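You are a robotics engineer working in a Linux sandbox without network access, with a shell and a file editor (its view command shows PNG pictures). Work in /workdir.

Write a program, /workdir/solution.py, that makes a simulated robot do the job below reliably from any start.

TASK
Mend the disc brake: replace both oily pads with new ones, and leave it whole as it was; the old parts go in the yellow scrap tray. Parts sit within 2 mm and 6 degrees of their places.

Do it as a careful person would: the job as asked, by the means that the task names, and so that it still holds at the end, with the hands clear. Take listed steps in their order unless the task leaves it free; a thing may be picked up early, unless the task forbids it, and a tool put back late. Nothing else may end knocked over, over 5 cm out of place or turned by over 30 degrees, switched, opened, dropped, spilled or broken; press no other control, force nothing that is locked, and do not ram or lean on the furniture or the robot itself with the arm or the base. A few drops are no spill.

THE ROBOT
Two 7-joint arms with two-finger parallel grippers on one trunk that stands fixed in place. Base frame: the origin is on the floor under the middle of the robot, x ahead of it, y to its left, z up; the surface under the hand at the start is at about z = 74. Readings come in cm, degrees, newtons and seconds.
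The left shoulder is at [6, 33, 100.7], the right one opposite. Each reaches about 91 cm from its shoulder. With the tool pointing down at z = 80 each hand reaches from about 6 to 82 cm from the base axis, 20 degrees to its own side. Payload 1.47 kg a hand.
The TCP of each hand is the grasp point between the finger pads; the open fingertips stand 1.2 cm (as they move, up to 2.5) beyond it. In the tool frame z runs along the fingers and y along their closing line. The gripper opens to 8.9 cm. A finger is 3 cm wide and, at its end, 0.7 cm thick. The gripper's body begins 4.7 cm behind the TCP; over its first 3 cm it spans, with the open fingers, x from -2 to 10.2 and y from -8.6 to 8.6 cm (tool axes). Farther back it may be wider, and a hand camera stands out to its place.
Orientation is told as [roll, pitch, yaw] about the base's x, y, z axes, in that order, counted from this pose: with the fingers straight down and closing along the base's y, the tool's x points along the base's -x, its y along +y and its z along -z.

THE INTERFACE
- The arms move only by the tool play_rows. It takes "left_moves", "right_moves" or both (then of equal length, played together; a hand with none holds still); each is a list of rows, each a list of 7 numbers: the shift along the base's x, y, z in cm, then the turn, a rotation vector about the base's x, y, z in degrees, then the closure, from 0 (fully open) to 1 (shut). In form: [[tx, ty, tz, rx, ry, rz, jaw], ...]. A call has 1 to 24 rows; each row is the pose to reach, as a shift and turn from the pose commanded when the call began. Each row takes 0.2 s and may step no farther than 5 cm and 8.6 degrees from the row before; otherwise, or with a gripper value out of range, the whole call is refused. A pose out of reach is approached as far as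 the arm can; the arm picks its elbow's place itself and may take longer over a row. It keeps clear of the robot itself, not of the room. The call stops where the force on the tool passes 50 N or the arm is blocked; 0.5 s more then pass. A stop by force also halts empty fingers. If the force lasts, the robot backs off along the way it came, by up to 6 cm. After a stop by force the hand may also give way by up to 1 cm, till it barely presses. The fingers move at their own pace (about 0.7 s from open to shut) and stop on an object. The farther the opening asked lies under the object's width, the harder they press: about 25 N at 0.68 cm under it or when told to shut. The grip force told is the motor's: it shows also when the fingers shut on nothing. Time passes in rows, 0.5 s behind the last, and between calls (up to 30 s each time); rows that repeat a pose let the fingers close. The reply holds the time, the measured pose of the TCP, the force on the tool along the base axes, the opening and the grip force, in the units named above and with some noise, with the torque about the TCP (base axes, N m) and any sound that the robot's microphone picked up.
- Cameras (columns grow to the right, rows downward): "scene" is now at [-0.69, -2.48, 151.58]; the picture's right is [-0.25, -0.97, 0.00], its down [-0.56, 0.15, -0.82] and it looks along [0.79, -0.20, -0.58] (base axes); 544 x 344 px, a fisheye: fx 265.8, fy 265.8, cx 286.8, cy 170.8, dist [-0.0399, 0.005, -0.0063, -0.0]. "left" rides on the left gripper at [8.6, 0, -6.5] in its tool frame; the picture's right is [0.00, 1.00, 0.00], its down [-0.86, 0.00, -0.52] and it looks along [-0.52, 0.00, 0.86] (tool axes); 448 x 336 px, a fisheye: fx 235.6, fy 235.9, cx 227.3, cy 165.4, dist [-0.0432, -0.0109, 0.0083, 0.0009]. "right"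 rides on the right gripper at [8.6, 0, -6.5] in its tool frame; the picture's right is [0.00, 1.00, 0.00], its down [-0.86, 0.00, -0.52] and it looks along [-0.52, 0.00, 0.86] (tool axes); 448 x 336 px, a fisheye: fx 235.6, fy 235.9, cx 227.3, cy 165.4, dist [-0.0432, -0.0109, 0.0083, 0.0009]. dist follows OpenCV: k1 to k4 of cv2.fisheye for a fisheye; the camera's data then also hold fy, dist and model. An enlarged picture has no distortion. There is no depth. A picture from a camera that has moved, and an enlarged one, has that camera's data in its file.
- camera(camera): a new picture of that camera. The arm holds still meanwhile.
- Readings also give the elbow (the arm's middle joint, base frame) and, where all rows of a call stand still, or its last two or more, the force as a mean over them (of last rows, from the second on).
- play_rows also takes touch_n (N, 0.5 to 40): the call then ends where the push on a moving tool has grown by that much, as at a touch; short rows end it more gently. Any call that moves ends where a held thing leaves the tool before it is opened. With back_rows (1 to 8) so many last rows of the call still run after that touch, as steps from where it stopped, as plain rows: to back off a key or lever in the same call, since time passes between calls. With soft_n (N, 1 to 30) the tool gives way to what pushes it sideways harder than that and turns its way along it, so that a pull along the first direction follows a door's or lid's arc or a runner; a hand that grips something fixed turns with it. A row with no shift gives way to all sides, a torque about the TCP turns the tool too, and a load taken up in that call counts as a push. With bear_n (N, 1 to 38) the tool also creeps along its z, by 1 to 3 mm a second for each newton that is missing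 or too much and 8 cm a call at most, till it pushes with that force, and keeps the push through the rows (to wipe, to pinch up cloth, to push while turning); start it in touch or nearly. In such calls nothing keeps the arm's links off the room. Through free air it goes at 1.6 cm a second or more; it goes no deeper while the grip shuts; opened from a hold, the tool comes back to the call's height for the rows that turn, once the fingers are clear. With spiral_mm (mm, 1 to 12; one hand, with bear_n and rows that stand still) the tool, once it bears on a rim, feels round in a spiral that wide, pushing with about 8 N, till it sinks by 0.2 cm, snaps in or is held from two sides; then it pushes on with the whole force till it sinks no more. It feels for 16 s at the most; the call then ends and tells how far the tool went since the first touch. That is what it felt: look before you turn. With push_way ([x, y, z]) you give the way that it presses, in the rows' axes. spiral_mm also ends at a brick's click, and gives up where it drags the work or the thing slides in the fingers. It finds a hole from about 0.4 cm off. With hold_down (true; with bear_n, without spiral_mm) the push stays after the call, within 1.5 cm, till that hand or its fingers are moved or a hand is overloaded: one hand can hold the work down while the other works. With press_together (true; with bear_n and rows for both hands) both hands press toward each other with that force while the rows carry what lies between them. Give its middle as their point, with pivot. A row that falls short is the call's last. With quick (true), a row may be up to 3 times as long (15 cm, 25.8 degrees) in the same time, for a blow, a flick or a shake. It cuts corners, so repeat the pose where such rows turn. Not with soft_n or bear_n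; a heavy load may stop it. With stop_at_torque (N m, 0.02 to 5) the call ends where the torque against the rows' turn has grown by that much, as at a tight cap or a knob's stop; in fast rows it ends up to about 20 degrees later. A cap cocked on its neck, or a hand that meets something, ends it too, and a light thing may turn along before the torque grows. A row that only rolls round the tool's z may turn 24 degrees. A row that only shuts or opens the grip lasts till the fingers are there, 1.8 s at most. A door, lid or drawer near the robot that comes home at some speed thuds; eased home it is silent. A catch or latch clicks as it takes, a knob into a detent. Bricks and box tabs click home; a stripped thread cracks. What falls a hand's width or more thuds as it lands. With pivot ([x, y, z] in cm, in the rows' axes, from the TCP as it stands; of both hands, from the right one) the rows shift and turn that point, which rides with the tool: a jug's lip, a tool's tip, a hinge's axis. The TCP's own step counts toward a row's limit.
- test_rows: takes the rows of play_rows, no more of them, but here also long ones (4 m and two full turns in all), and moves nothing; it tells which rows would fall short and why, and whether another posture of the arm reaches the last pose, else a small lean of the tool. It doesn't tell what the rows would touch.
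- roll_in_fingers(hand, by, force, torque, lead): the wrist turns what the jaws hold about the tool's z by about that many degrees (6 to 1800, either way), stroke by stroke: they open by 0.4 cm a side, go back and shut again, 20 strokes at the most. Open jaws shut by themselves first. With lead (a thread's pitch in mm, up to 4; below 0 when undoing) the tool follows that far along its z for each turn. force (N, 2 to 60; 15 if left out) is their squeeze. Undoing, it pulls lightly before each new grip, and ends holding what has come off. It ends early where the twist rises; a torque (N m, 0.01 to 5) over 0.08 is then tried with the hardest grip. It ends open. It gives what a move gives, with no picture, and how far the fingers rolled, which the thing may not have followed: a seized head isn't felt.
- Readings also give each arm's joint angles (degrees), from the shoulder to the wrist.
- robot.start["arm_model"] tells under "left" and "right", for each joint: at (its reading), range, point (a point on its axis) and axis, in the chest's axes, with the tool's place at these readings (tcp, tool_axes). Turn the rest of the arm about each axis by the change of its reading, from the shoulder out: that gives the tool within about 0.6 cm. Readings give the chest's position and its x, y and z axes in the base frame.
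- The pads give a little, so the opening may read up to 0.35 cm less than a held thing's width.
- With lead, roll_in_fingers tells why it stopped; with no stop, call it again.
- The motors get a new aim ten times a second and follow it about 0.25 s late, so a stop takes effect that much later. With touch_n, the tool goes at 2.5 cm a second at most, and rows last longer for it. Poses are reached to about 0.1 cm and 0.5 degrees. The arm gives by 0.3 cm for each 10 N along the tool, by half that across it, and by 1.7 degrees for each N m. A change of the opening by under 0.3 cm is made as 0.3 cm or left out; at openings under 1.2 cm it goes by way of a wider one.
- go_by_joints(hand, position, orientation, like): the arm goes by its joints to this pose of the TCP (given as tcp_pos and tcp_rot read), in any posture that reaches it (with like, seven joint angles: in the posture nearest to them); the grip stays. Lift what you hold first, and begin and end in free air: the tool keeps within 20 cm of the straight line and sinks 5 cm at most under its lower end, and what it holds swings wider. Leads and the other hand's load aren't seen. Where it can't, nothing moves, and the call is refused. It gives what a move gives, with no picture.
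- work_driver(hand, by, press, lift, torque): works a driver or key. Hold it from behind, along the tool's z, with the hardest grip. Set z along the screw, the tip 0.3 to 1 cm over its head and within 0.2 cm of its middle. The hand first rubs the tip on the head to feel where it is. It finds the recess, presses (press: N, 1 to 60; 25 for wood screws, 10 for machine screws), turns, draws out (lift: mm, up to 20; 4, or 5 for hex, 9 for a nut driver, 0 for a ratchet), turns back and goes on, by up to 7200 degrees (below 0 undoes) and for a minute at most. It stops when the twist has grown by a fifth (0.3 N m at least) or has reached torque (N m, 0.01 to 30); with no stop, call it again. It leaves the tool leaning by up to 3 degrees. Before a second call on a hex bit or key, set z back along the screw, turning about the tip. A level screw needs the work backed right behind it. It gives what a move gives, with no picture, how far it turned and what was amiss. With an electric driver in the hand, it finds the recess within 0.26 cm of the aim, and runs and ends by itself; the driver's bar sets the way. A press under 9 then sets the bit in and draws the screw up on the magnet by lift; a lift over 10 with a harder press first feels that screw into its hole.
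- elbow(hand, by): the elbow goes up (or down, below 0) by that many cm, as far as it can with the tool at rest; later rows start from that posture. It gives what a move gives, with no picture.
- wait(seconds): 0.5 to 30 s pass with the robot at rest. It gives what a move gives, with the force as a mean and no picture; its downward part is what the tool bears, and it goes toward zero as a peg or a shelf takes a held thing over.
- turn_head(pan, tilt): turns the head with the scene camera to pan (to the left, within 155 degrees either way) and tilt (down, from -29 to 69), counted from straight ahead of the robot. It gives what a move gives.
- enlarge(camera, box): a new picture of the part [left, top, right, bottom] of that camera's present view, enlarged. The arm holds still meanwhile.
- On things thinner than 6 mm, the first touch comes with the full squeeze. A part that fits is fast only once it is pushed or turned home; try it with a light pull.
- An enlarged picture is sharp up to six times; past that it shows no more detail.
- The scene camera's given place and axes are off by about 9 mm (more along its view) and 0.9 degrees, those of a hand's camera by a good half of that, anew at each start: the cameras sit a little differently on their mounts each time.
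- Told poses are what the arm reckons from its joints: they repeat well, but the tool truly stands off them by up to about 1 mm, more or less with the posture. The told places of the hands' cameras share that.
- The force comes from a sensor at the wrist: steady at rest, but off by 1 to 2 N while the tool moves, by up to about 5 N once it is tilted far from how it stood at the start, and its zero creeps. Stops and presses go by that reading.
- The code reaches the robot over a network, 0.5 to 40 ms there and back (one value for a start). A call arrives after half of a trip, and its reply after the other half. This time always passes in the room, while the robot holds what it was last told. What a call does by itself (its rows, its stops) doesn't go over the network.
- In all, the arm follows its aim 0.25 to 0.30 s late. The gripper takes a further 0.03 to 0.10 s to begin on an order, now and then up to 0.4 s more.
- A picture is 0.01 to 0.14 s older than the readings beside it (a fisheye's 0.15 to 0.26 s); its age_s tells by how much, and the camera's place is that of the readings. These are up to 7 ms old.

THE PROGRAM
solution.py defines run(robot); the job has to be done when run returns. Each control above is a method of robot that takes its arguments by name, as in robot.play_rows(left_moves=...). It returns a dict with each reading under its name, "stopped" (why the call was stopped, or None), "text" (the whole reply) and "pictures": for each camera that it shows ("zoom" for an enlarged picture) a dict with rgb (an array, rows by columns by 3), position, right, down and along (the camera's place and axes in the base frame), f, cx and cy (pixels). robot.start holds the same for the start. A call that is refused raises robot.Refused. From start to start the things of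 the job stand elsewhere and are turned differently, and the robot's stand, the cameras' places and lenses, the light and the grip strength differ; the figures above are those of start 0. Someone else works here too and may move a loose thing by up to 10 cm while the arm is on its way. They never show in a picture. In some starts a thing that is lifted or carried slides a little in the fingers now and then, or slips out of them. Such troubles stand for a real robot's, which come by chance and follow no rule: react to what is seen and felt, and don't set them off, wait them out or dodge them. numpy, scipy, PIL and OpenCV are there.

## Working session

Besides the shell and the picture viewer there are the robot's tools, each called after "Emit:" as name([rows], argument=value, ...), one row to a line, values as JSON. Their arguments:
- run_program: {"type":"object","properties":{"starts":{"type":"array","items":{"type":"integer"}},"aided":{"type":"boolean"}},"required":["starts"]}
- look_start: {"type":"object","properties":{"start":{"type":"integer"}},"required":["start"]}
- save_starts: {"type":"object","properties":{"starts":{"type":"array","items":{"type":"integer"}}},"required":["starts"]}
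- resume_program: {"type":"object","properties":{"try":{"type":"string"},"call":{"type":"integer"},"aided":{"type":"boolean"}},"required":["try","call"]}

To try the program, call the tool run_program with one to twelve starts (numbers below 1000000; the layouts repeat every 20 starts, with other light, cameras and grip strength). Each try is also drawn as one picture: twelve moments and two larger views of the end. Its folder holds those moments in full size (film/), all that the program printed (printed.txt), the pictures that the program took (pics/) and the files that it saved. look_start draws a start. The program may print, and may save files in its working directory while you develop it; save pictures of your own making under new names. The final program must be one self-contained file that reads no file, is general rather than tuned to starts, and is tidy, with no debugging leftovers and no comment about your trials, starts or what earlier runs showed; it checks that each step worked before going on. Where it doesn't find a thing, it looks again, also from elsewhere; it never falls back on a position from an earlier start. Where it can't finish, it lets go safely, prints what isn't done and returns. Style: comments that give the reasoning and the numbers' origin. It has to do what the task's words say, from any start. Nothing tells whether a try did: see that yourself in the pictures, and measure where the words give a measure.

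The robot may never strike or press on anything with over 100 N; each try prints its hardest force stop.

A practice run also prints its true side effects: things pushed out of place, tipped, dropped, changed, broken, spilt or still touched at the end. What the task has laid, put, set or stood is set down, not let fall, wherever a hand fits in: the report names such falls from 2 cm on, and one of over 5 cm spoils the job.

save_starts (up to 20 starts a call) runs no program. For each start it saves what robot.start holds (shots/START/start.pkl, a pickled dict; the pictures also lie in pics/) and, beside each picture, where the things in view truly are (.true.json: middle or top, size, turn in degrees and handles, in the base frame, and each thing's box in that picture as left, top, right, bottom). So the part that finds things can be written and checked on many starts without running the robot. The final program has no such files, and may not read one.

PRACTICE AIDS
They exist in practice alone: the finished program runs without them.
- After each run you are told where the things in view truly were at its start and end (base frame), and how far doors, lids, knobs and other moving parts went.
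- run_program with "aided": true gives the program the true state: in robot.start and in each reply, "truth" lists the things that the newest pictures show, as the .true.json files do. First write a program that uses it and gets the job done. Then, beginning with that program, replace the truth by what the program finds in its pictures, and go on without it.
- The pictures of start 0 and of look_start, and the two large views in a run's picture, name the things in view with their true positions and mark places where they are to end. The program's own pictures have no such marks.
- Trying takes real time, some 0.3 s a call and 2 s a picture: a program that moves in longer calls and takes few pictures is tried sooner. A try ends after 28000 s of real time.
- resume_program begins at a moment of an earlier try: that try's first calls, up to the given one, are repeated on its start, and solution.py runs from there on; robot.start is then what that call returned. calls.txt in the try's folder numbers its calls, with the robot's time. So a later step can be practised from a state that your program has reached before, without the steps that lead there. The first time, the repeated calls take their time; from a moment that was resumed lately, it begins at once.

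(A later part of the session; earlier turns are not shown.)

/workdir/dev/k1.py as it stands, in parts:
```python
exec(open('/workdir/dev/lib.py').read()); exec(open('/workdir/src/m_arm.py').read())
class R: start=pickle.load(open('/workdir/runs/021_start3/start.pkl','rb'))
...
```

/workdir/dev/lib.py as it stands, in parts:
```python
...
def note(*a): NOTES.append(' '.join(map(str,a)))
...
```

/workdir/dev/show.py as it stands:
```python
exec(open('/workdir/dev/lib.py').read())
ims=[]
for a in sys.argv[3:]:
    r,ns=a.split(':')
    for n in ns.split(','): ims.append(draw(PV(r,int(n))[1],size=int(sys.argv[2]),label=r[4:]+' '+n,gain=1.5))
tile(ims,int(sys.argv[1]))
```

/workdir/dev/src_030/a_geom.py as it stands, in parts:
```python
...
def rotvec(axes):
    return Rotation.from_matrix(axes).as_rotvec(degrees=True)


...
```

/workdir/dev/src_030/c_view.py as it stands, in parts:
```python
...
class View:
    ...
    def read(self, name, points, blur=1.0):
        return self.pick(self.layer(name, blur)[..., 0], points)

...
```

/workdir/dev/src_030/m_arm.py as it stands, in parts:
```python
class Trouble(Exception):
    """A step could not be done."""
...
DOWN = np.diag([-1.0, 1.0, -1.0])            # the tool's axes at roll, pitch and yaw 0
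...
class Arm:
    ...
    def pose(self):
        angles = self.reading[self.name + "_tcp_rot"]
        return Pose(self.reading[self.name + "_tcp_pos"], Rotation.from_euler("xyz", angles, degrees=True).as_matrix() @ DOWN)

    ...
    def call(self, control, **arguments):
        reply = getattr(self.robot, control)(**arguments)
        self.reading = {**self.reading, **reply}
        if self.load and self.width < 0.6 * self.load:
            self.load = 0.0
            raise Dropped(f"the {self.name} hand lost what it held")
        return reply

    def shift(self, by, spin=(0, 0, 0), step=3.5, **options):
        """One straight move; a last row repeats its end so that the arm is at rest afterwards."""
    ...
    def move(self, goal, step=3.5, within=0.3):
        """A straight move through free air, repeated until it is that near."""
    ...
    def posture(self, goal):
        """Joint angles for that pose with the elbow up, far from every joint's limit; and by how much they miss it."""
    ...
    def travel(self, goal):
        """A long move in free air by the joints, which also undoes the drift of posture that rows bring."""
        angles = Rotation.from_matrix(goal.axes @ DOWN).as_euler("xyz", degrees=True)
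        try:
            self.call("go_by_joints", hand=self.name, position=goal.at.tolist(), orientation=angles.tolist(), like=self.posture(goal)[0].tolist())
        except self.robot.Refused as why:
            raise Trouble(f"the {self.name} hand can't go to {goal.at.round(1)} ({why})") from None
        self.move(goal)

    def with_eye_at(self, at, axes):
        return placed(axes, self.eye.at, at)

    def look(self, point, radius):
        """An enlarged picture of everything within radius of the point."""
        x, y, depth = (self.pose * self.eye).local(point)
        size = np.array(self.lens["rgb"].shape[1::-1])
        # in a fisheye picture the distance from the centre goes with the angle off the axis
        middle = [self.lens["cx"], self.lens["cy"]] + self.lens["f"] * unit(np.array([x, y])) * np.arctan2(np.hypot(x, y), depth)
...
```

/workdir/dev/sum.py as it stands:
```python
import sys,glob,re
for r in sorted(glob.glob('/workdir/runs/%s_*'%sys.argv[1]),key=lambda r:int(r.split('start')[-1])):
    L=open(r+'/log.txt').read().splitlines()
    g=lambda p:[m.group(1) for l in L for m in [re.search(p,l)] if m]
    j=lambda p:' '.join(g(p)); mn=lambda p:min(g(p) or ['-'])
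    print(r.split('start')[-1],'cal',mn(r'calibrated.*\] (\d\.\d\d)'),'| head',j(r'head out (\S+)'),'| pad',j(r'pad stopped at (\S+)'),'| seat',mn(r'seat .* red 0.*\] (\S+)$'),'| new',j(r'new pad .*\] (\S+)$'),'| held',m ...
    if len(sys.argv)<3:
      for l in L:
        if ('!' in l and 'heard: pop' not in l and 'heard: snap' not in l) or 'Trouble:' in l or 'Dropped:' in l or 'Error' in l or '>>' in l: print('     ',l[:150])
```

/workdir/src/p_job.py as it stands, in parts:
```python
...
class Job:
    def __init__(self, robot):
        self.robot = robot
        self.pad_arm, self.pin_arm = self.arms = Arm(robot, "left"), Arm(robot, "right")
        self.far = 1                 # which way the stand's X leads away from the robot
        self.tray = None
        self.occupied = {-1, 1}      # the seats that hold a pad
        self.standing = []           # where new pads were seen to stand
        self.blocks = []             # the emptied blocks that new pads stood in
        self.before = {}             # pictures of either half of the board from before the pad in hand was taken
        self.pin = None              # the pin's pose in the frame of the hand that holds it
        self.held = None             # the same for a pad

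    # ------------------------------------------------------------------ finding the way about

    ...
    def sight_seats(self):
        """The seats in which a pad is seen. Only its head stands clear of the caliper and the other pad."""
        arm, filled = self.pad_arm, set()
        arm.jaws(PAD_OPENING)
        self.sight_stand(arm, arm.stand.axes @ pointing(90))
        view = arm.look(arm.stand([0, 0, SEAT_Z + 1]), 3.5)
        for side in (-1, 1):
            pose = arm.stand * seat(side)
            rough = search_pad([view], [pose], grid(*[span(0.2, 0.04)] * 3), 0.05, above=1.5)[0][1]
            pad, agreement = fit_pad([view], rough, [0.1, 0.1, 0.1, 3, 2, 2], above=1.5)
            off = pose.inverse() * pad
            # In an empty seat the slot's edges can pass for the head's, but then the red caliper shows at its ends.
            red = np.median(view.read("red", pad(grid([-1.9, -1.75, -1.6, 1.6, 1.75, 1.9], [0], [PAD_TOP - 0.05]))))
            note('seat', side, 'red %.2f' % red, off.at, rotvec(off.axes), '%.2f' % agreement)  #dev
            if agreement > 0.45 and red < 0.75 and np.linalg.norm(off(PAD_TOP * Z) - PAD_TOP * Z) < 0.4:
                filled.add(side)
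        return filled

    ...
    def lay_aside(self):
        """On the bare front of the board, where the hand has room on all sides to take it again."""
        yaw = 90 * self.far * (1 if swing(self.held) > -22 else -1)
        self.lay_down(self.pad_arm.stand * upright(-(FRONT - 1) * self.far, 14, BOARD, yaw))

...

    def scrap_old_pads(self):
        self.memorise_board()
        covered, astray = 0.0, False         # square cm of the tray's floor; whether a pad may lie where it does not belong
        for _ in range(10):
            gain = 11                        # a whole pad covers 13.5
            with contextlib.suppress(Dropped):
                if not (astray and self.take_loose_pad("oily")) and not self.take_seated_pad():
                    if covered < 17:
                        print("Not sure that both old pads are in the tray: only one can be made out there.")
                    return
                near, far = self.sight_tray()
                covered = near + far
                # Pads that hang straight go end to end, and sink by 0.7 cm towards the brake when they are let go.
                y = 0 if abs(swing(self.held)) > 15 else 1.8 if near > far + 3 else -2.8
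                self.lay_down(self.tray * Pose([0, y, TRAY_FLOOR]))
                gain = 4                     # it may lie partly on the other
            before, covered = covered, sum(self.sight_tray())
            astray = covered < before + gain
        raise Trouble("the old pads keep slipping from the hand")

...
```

```bash
cd /workdir; python3 dev/sum.py 032; tail -22 runs/032_start125/log.txt | cut -c1-170
```

```text
11 cal 0.91 | head -0.04 1.12 1.52 -0.04 | pad -0.02 0.01 | seat 0.65 | new 0.78 0.74 0.76 0.73 | held 0.69 | pin 0.67 0.77 | tip 0.50 | 450 464.9 end; cpu 31
      281 299.7    ! play_rows stopped in row 4 (left hand): the held thing left the tool; the commanded pose is now the measured one []
      281 299.7 >> dropped left [-0.21 17.98 14.55]
      322 340.9    ! play_rows stopped in row 5 (left hand): the held thing left the tool; the commanded pose is now the measured one ['heard: thud']
      322 340.9 >> dropped left [-0.16 18.16 15.55]
17 cal 0.89 | head -0.04 0.92 1.52 -0.02 | pad 0.02 0.01 | seat 0.76 | new 0.90 0.80 | held 0.75 | pin 0.80 0.77 | tip 0.53 | 372 401.4 end; cpu 26
20 cal 0.91 | head -0.04 0.72 1.16 1.52 -0.02 | pad 0.04 0.07 | seat 0.76 | new 0.92 0.82 | held 0.71 | pin 0.66 | tip 0.53 | 376 391.2 end; cpu 23
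34 cal 0.89 | head -0.02 1.16 1.50 -0.04 | pad -0.02 0.44 | seat 0.74 | new 0.91 0.78 | held 0.59 | pin 0.81 | tip 0.55 | 418 486.1 end; cpu 48
      284 304.6    ! play_rows stopped in row 4 (left hand): the held thing left the tool; the commanded pose is now the measured one ['heard: thud']
      284 304.6 >> dropped left [ 0.13  5.3  15.43]
      309 326.4 >> loose new [ 0.22 12.7   0.19] foot [-0.05 -0.93  0.37] fins -0.9 0.64
      309 326.4 >> plan head worth 0.49 swing -97 at [ 0.6  -0.01  1.86] z [ 0.   -0.26 -0.97] x [ 0.05  0.96 -0.26]
      319 368.0 >> lowered to 0.16 [ 0.  -0.2  0.7]
      332 391.0 >> pivoted [-1.  -1.5  3.4] 4.22 [ 0.05 -0.66  4.82]
120 cal 0.89 | head -0.02 1.18 1.50 -0.04 | pad 0.01 0.02 | seat 0.69 | new 0.91 0.84 | held 0.72 | pin 0.66 | tip 0.56 | 363 367.8 end; cpu 24
121 cal 0.88 | head -0.02 1.00 1.56 -0.00 | pad 0.00 0.01 | seat 0.67 | new 0.88 0.82 | held 0.71 | pin 0.67 0.76 | tip 0.43 | 371 381.2 end; cpu 25
122 cal 0.91 | head -0.04 1.06 1.60 -0.02 | pad -0.06 -0.02 | seat 0.75 | new 0.87 0.76 | held 0.78 | pin 0.73 | tip 0.50 | 364 394.1 end; cpu 24
123 cal 0.91 | head -0.06 1.22 1.46 -0.08 | pad -0.07 0.04 | seat 0.69 | new 0.88 0.79 | held 0.75 | pin 0.85 | tip 0.52 | 363 374.7 end; cpu 23
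124 cal 0.90 | head -0.04 1.00 1.44 -0.06 | pad -0.02 -0.01 | seat 0.74 | new 0.87 0.80 | held 0.73 | pin 0.90 | tip 0.55 | 363 369.4 end; cpu 23
125 cal 0.91 | head -0.04 1.16 | pad -0.00 | seat 0.47 | new 0.84 0.72 | held 0.60 | pin  | tip  | 518 669.4 end; cpu 103
      283 291.4    ! play_rows stopped in row 5 (left hand): the held thing left the tool; the commanded pose is now the measured one []
      283 291.4 >> dropped left [-0.13 18.07 15.57]
      308 314.1 >> loose new [ 3.42 17.08  0.94] foot [-0.99 -0.05 -0.14] fins 0.0 0.66
      308 314.1 >> plan faces worth 0.08 swing 82 at [-0.   -0.    1.78] z [-0.  0. -1.] x [-1.   -0.04  0.  ]
      320 353.6 >> lowered to -0.61 [-0.1 -0.5 -0.3]
      363 402.7 >> loose new [-5.86 14.03  0.63] foot [ 0.98 -0.   -0.2 ] fins -0.1 0.55
      363 402.7 >> plan ends worth 0.09 swing -180 at [ 0.   -0.    1.35] z [-0.2   0.   -0.98] x [ 0.  1. -0.]
      375 440.8 >> lowered to -0.58 [-0.1  0.   0.1]
      420 489.0 >> loose new [-8.12 13.83 -0.95] foot [ 0.04 -1.   -0.07] fins -1.0 0.72
      420 489.0 >> plan head worth 0.50 swing -86 at [-0.   -0.    1.75] z [ 0.02  0.   -1.  ] x [-0.04  1.    0.  ]
      431 526.5 >> lowered to 0.04 [0.7 0.7 2.9]
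      444 550.4 >> pivoted [-0.3 -2.4  0.2] 4.19 [ 0.01 -0.71  4.74]
      448 558.0    ! go_by_joints stopped (left hand): the held thing left the tool; the commanded pose is now the measured one ['heard: thud']
      448 558.0 >> dropped left [ 1.31  3.1  20.18]
      472 579.5 >> loose new [ 3.92  9.08 -0.92] foot [ 0.95 -0.28 -0.09] fins -1.0 0.69
      472 579.5 >> plan head worth 0.26 swing 40 at [-0.78  0.01  2.26] z [ 0.68 -0.2  -0.71] x [ 0.68 -0.21  0.71]
      483 618.2 >> lowered to 0.01 [ 0.6 -0.8  3.5]
      <run_path>.Trouble: the left hand can't go to [45.4 20.8 95.4] (it found no way there; nothing moved)
126 cal 0.91 | head -0.02 1.06 1.48 -0.04 | pad 0.05 0.06 | seat 0.66 | new 0.90 0.77 | held 0.67 | pin 0.78 | tip 0.51 | 365 383.0 end; cpu 23
127 cal 0.91 | head -0.04 0.84 1.14 1.50 -0.04 | pad 2.02 -0.02 -0.05 | seat 0.64 | new 0.80 0.77 | held 0.68 | pin 0.62 | tip 0.56 | 390 400.4 end; cpu 25
  File "solution.py", line 688, in travel
    raise Trouble(f"the {self.name} hand can't go to {goal.at.round(1)} ({why})") from None
<run_path>.Trouble: the left hand can't go to [45.4 20.8 95.4] (it found no way there; nothing moved)

492 630.2 held [-0.81 -0.11  2.41] swing 40 [-3.59  0.28 -0.16] 0.66
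492 630.2    pad err [-0.16  0.14 -0.03] rel [-0.1   0.1  -0.02] new silver pad 72 -1.0
493 632.9       creep 1.38 [0.02 0.08 0.  ] [0. 0. 0.]
494 633.8       creep 1.17 [ 0.02 -0.04  0.  ] [-0.1  0.   0.2]
495 634.8       creep 0.96 [0.03 0.06 0.  ] [0.  0.1 0.5]
496 635.7       creep 0.74 [ 0.   -0.03  0.  ] [0.  0.  0.1]
497 636.7       creep 0.62 [ 0.02 -0.04  0.  ] [ 0.2 -0.1  0.2]
498 637.6       creep 0.48 [-0.03  0.01  0.  ] [-0.1 -0.2  1.7]
499 638.6       creep 0.19 [-0.1  0.   0. ] [-0.6 -0.1  1.1]
500 639.5       creep 0.01 [0.01 0.02 0.  ] [-0.7  0.1  1.1]
500 639.5 laid from -0.59 30
510 660.4       creep 1.24 [-0.02 -0.02  0.  ] [0. 0. 0.]
511 661.3       creep 1.15 [-0.01 -0.03  0.  ] [0.3 0.2 0.1]
512 662.3       creep 0.95 [-0.01  0.06  0.  ] [-0.2  0.1 -0.2]
513 663.2       creep 0.76 [-0.01 -0.05  0.  ] [ 0.1  0.3 -0.3]
514 664.2       creep 0.53 [0.01 0.05 0.  ] [ 0.4  0.3 -0.1]
515 665.1       creep 0.46 [-0.    0.04  0.  ] [-1.1 -0.2  4.5]
518 669.4 end; cpu 103
```

```bash
cd /workdir; for r in runs/0{09,10,11,12,13,14,15,16}_* runs/03[12]_*; do [ -f $r/log.txt ] && awk -v r=$r '/==/{step=$0} /left the tool/{print r, step, "::", substr($0,1,70)}' $r/log.txt; done | cut -c1-170;  grep -v "creep\|stand err\|brake stand score\|pad err" runs/032_start11/log.txt | awk '($1>=272 && $1<=370)' | cut -c1-150; grep -H " held \[" runs/032_start{17,20}/log.txt | cut -c1-120
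```

```text
runs/013_start11  :: carry new l [45.62, 18.64, 90.53] F [-0.1, 0.0, 0.1] w 0.0 g 22.8 stop
runs/013_start11  :: carry new l [45.62, 12.64, 90.53] F [0.0, 0.1, -0.2] w 0.0 g 15.5 stop
runs/015_start20  :: carry new l [45.57, 7.77, 90.55] F [0.0, -0.5, 0.1] w 0.0 g 22.2 stopp
runs/016_start11  :: carry1 l [45.53, 23.02, 90.49] F [-0.3, -0.2, -0.1] w 0.96 g 3.5 stopp
runs/016_start20  :: carry10 l [45.61, 6.96, 90.55] F [0.0, 0.3, 0.3] w 0.0 g 22.5 stopped 
runs/016_start20  :: carry8 l [45.48, 3.22, 90.45] F [0.3, 0.0, 0.0] w 0.0 g 16.1 stopped i
runs/032_start11 247 267.4 == fit the second new pad :: 281 299.7    ! play_rows stopped in row 4 (left hand): the held thing 
runs/032_start11 247 267.4 == fit the second new pad :: 322 340.9    ! play_rows stopped in row 5 (left hand): the held thing 
runs/032_start125 249 258.1 == fit the second new pad :: 283 291.4    ! play_rows stopped in row 5 (left hand): the held thing 
runs/032_start125 249 258.1 == fit the second new pad :: 448 558.0    ! go_by_joints stopped (left hand): the held thing left t
runs/032_start34 248 268.0 == fit the second new pad :: 284 304.6    ! play_rows stopped in row 4 (left hand): the held thing 
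273 289.9 spots [[-0.0, 17.2, 0.0]]
275 291.4 standing [0.61, 0.47, 0.46, 0.42, 0.49, 0.42, 0.46, 0.3]
275 291.4 new pad [-0.15 17.    1.77] 0.74
278 295.7 grip left 4.16 [-0.2  0.   0.4]
280 297.3 held [0.88 0.07 0.66] swing 0 [-0.32  0.23  0.23] 0.70
281 299.7    ! play_rows stopped in row 4 (left hand): the held thing left the tool; the commanded pose is now the measured one []
281 299.7 >> dropped left [-0.21 17.98 14.55]
288 306.9 seat -1 red 0.07 [-0.08 -0.02  0.1 ] [-0.61  0.53  0.43] 0.67
288 306.9 seat 1 red 1.47 [-0.12 -0.09 -0.24] [4.   0.66 0.27] 0.44
300 317.0 patches []
311 327.3 patches []
314 330.4 spots [[-0.0, 17.0, 0.0]]
316 331.8 standing [0.58, 0.48, 0.46, 0.39, 0.49, 0.45, 0.4, 0.3]
316 331.8 new pad [-0.21 17.1   1.76] 0.76
319 336.5 grip left 4.16 [-0.6  0.   0.1]
321 338.0 held [1.   0.06 0.65] swing 0 [-0.05  0.64  0.21] 0.69
322 340.9    ! play_rows stopped in row 5 (left hand): the held thing left the tool; the commanded pose is now the measured one ['heard: thud']
322 340.9 >> dropped left [-0.16 18.16 15.55]
329 348.1 seat -1 red 0.07 [-0.03 -0.06  0.08] [-1.55 -0.33  0.61] 0.69
329 348.1 seat 1 red 1.49 [-0.06 -0.21 -0.06] [ 2.46 -1.06 -0.28] 0.43
341 358.1 patches []
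352 368.6 patches []
355 371.8 spots [[-0.0, 17.2, 0.0]]
357 373.2 standing [0.58, 0.47, 0.44, 0.4, 0.46, 0.42, 0.39, 0.31]
357 373.2 new pad [-0.04 17.11  1.76] 0.73
360 377.9 grip left 4.16 [-0.7  0.2  2.6]
362 379.4 held [1.02 0.04 0.74] swing -0 [ 0.2   0.39 -0.09] 0.72
366 383.6 held [1.05 0.08 0.7 ] swing -1 [ 0.4  -0.17 -0.16] 0.79
368 386.1 held [1.01 0.07 0.73] swing -0 [-0.34 -0.04 -0.02] 0.75
runs/032_start17/log.txt:123 143.2 held [-1.06 -0.02  0.65] swing -1 [-0.6  -0.14  0.06] 0.81
runs/032_start17/log.txt:157 182.0 held [ 0.   -0.05  0.64] swing -1 [ 0.65 -0.41  0.21] 0.78
runs/032_start17/log.txt:213 238.7 held [-0.17 -0.04  0.63] swing -1 [-0.82 -0.12  0.14] 0.88
runs/032_start17/log.txt:217 243.1 held [-0.17 -0.02  0.67] swing -1 [ 0.11 -0.03  0.07] 0.94
runs/032_start17/log.txt:219 246.1 held [-0.17 -0.06  0.64] swing -1 [-0.07  0.19 -0.24] 0.93
runs/032_start17/log.txt:280 307.4 held [ 1.08 -0.03  0.65] swing -0 [ 0.19 -0.11 -0.01] 0.75
runs/032_start17/log.txt:284 311.9 held [ 1.07 -0.05  0.65] swing -0 [-0.07 -0.08 -0.14] 0.84
runs/032_start17/log.txt:286 314.4 held [ 1.05 -0.01  0.64] swing -0 [-0.03 -0.09 -0.21] 0.79
runs/032_start20/log.txt:136 151.3 held [-1.06  0.09  1.33] swing 1 [ 0.75  0.08 -0.14] 0.73
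runs/032_start20/log.txt:170 187.7 held [-0.04  0.11  1.53] swing -1 [ 1.32 -0.93  0.02] 0.71
runs/032_start20/log.txt:225 240.2 held [0.01 0.11 0.71] swing -1 [-0.67 -0.29  0.03] 0.89
runs/032_start20/log.txt:229 244.3 held [0.02 0.08 0.72] swing -1 [0.1  0.01 0.15] 0.93
runs/032_start20/log.txt:231 246.9 held [0.04 0.08 0.67] swing -1 [-0.07  0.05  0.03] 0.90
runs/032_start20/log.txt:291 305.0 held [1.03 0.09 0.7 ] swing -1 [ 1.11  0.12 -0.06] 0.71
runs/032_start20/log.txt:295 309.3 held [1.01 0.08 0.66] swing -1 [0.19 0.11 0.22] 0.78
runs/032_start20/log.txt:297 311.7 held [1.13 0.11 0.63] swing -2 [ 0.37 -0.02 -0.17] 0.80
```

```bash
cd /workdir; grep -h " seat " runs/032_start125/log.txt | cut -c1-130; grep -h " seat " runs/03[012]_*/log.txt | awk '$6<1{print $NF, $6}' | sort -n | head -14 | tr '\n' ';'; grep -v "creep\|stand err\|brake stand score\|pad err" runs/032_start125/log.txt | awk '($1>=483 && $1<=492)' | cut -c1-250 | head; sed -n 483,493p runs/032_start125/calls.txt; python3 dev/show.py 4 400 032_start125:248,290,308,363
```

```text
114 123.2 seat -1 red 0.30 [-0.06  0.04  0.1 ] [ 0.51  1.89 -0.37] 0.71
114 123.2 seat 1 red 0.30 [0.01 0.01 0.03] [0.92 0.15 0.05] 0.78
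149 158.5 seat -1 red 1.45 [-0.15  0.12 -0.23] [ 0.37 -0.66  0.26] 0.36
149 158.5 seat 1 red 0.29 [ 0.   -0.03  0.06] [ 0.05 -0.05 -0.04] 0.82
182 192.9 seat -1 red 1.44 [-0.12  0.11 -0.16] [-4.55 -1.63  0.45] 0.52
182 192.9 seat 1 red 1.46 [-0.03 -0.18 -0.1 ] [ 2.26 -1.05  0.76] 0.37
249 258.1 seat -1 red 0.06 [-0.1   0.07  0.08] [ 0.83  1.18 -0.47] 0.52
249 258.1 seat 1 red 1.45 [ 0.07 -0.17  0.13] [2.18 0.93 1.54] 0.33
290 298.7 seat -1 red 0.06 [-0.06  0.12  0.08] [ 1.54  0.99 -0.41] 0.52
290 298.7 seat 1 red 1.46 [ 0.03 -0.05 -0.1 ] [1.81 0.07 0.89] 0.36
345 387.6 seat -1 red 0.06 [-0.07  0.07 -0.01] [ 1.65  1.72 -0.56] 0.56
345 387.6 seat 1 red 1.48 [-0.08 -0.2   0.09] [ 2.17 -1.46  0.08] 0.43
402 473.7 seat -1 red 0.06 [-0.03  0.06  0.17] [-0.97 -1.74  0.34] 0.47
402 473.7 seat 1 red 1.46 [ 0.01 -0.2  -0.16] [ 0.56 -0.7  -0.21] 0.47
454 564.4 seat -1 red 0.06 [-0.07  0.08  0.05] [ 0.82  1.26 -0.33] 0.56
454 564.4 seat 1 red 1.46 [-0.03 -0.24  0.11] [ 2.76 -1.35 -0.5 ] 0.29
0.24 0.78;0.47 0.06;0.52 0.06;0.52 0.06;0.53 0.04;0.53 0.05;0.55 0.06;0.56 0.06;0.56 0.06;0.57 0.04;0.58 0.06;0.59 0.05;0.59 0.12;0.60 0.12;483 618.2 >> lowered to 0.01 [ 0.6 -0.8  3.5]
485 620.8 grip left 4.19 [-0.8  1.3  6. ]
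488 624.3 held [-0.72 -0.07  2.23] swing 37 [ 2.89  0.62 -0.43] 0.60
489 626.9 Traceback (most recent call last):
492 630.2 held [-0.81 -0.11  2.41] swing 40 [-3.59  0.28 -0.16] 0.66
483 618.2 s play_rows
484 619.9 s play_rows
485 620.8 s play_rows
486 622.4 s play_rows
487 624.3 s play_rows
488 624.3 s enlarge
489 626.9 s play_rows
490 628.9 s play_rows
491 630.2 s play_rows
492 630.2 s enlarge
493 632.9 s play_rows
```

View /workdir/pics/m.png

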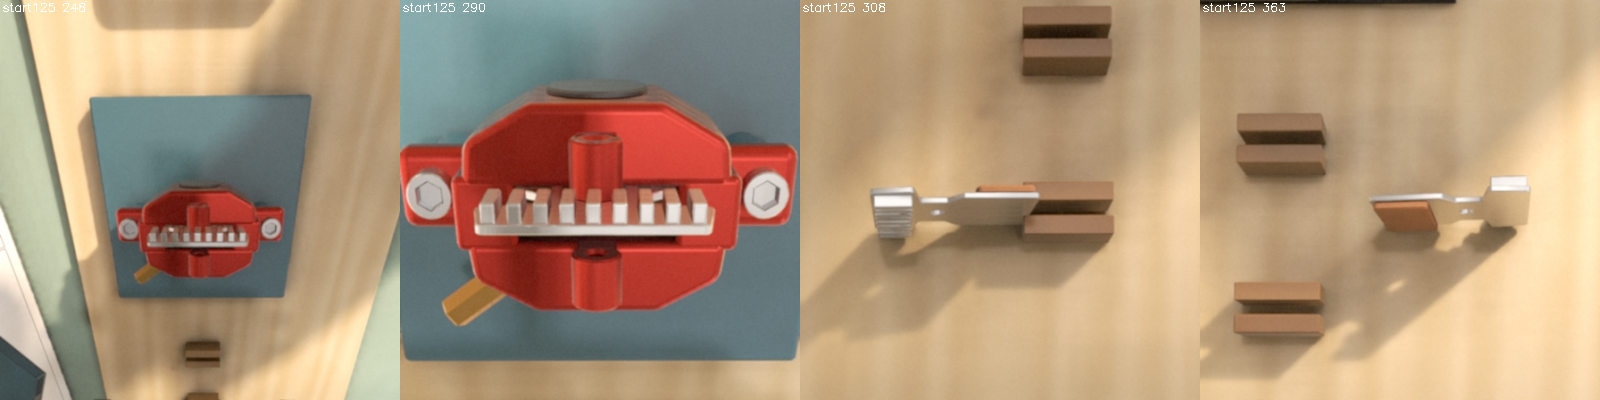

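```bash
cd /workdir; python3 - <<'E'
p='src/m_arm.py'; s=open(p).read()
old=s[s.index("        angles = Rotation.from_matrix(goal.axes @ DOWN)"):s.index("    def with_eye_at")]
new='''        angles = Rotation.from_matrix(goal.axes @ DOWN).as_euler("xyz", degrees=True)
        joints, miss = self.posture(goal)
        for _ in range(3):
            try:
                self.call("go_by_joints", hand=self.name, position=goal.at.tolist(), orientation=angles.tolist(), like=joints.tolist())
                break
            except self.robot.Refused as why:
                note('>> refused', why, miss)  #dev
                if miss > 0.1:
                    raise Trouble(f"the {self.name} hand can't go to {goal.at.round(1)} ({why})") from None
                # The goal is in reach, but the joints' way would swing too wide: half of it is done in a straight line.
                self.shift((goal.at - self.pose.at) / 2, rotvec(goal.axes @ self.pose.axes.T) / 2)
        self.move(goal)

'''
s=s.replace(old,new); open(p,'w').write(s)

p='src/p_job.py'; s=open(p).read()
s=s.replace("agreement > 0.45 and red < 0.75","agreement > 0.35 and red < 0.6")
s=s.replace('''        self.held = None             # the same for a pad
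''','''        self.held = None             # the same for a pad
        self.setbacks = 0
''')
s=s.replace('''    def scrap_old_pads(self):''','''    @contextlib.contextmanager
    def one_round(self):
        """A round of work on a pad that may end early; the next round looks where the pad has got to."""
        try:
            try:
                yield
            except Setback as why:
                note('>> setback', why)  #dev
                self.setbacks += 1
                if self.setbacks > 3:
                    raise
                if self.pad_arm.load:
                    self.lay_aside()
        except Dropped:
            pass

    def scrap_old_pads(self):''')
open(p,'w').write(s)
E
grep -n "raise \|suppress\|except" src/*.py
```

```text
src/m_arm.py:57:            raise Dropped(f"the {self.name} hand lost what it held")
src/m_arm.py:67:            raise Trouble(f"the {self.name} hand ran into something ({stopped})")
src/m_arm.py:81:            raise Trouble(f"the {self.name} hand can't reach {goal.at.round(1)}")
src/m_arm.py:155:            except self.robot.Refused as why:
src/m_arm.py:158:                    raise Trouble(f"the {self.name} hand can't go to {goal.at.round(1)} ({why})") from None
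src/p_job.py:65:        raise Trouble("the brake is nowhere to be seen")
src/p_job.py:73:            except Trouble:
src/p_job.py:83:            raise Trouble("the stand could not be measured")
src/p_job.py:103:            raise Trouble("the pad pin is not where it belongs")
src/p_job.py:123:        raise Trouble(f"the {slab.name} is nowhere to be seen")
src/p_job.py:193:            raise Trouble("the stand could not be held down")
src/p_job.py:205:        with contextlib.suppress(Dropped):
src/p_job.py:230:                raise Trouble("the pin's head is not on the axis of its holes")
src/p_job.py:234:            raise Trouble("the pin would not come out")
src/p_job.py:238:        with contextlib.suppress(Dropped):
src/p_job.py:296:        raise Trouble("the pin could not be lined up with its holes")
src/p_job.py:321:            raise Trouble("the pin would not go through its holes")
src/p_job.py:330:            with contextlib.suppress(Dropped):
src/p_job.py:334:        raise Trouble("the pin keeps slipping from the hand")
src/p_job.py:348:                raise Trouble("the pin is not in its holes")
src/p_job.py:362:        raise Trouble("the pin would not go home")
src/p_job.py:427:        raise Trouble("an old pad could not be gripped")
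src/p_job.py:522:        raise Trouble(f"no grasp is open to the part that lies at {thing.at.round(1)}")
src/p_job.py:563:        raise Trouble(f"the loose {kind} pad could not be gripped")
src/p_job.py:610:            raise Trouble("there is no room to lay a pad down")
src/p_job.py:639:            except Setback as why:
src/p_job.py:646:        except Dropped:
src/p_job.py:654:            with contextlib.suppress(Dropped):
src/p_job.py:667:        raise Trouble("the old pads keep slipping from the hand")
src/p_job.py:707:        raise Trouble("a new pad would not go into its slot")
src/p_job.py:713:            with contextlib.suppress(Dropped):
src/p_job.py:715:                    raise Trouble("no new pad is to be seen")
src/p_job.py:728:        raise Trouble("a new pad could not be brought into its seat")
src/p_job.py:744:            with contextlib.suppress(Trouble, self.robot.Refused):
src/p_job.py:747:            with contextlib.suppress(Trouble, self.robot.Refused):
src/p_job.py:767:    except (Trouble, robot.Refused) as why:
```

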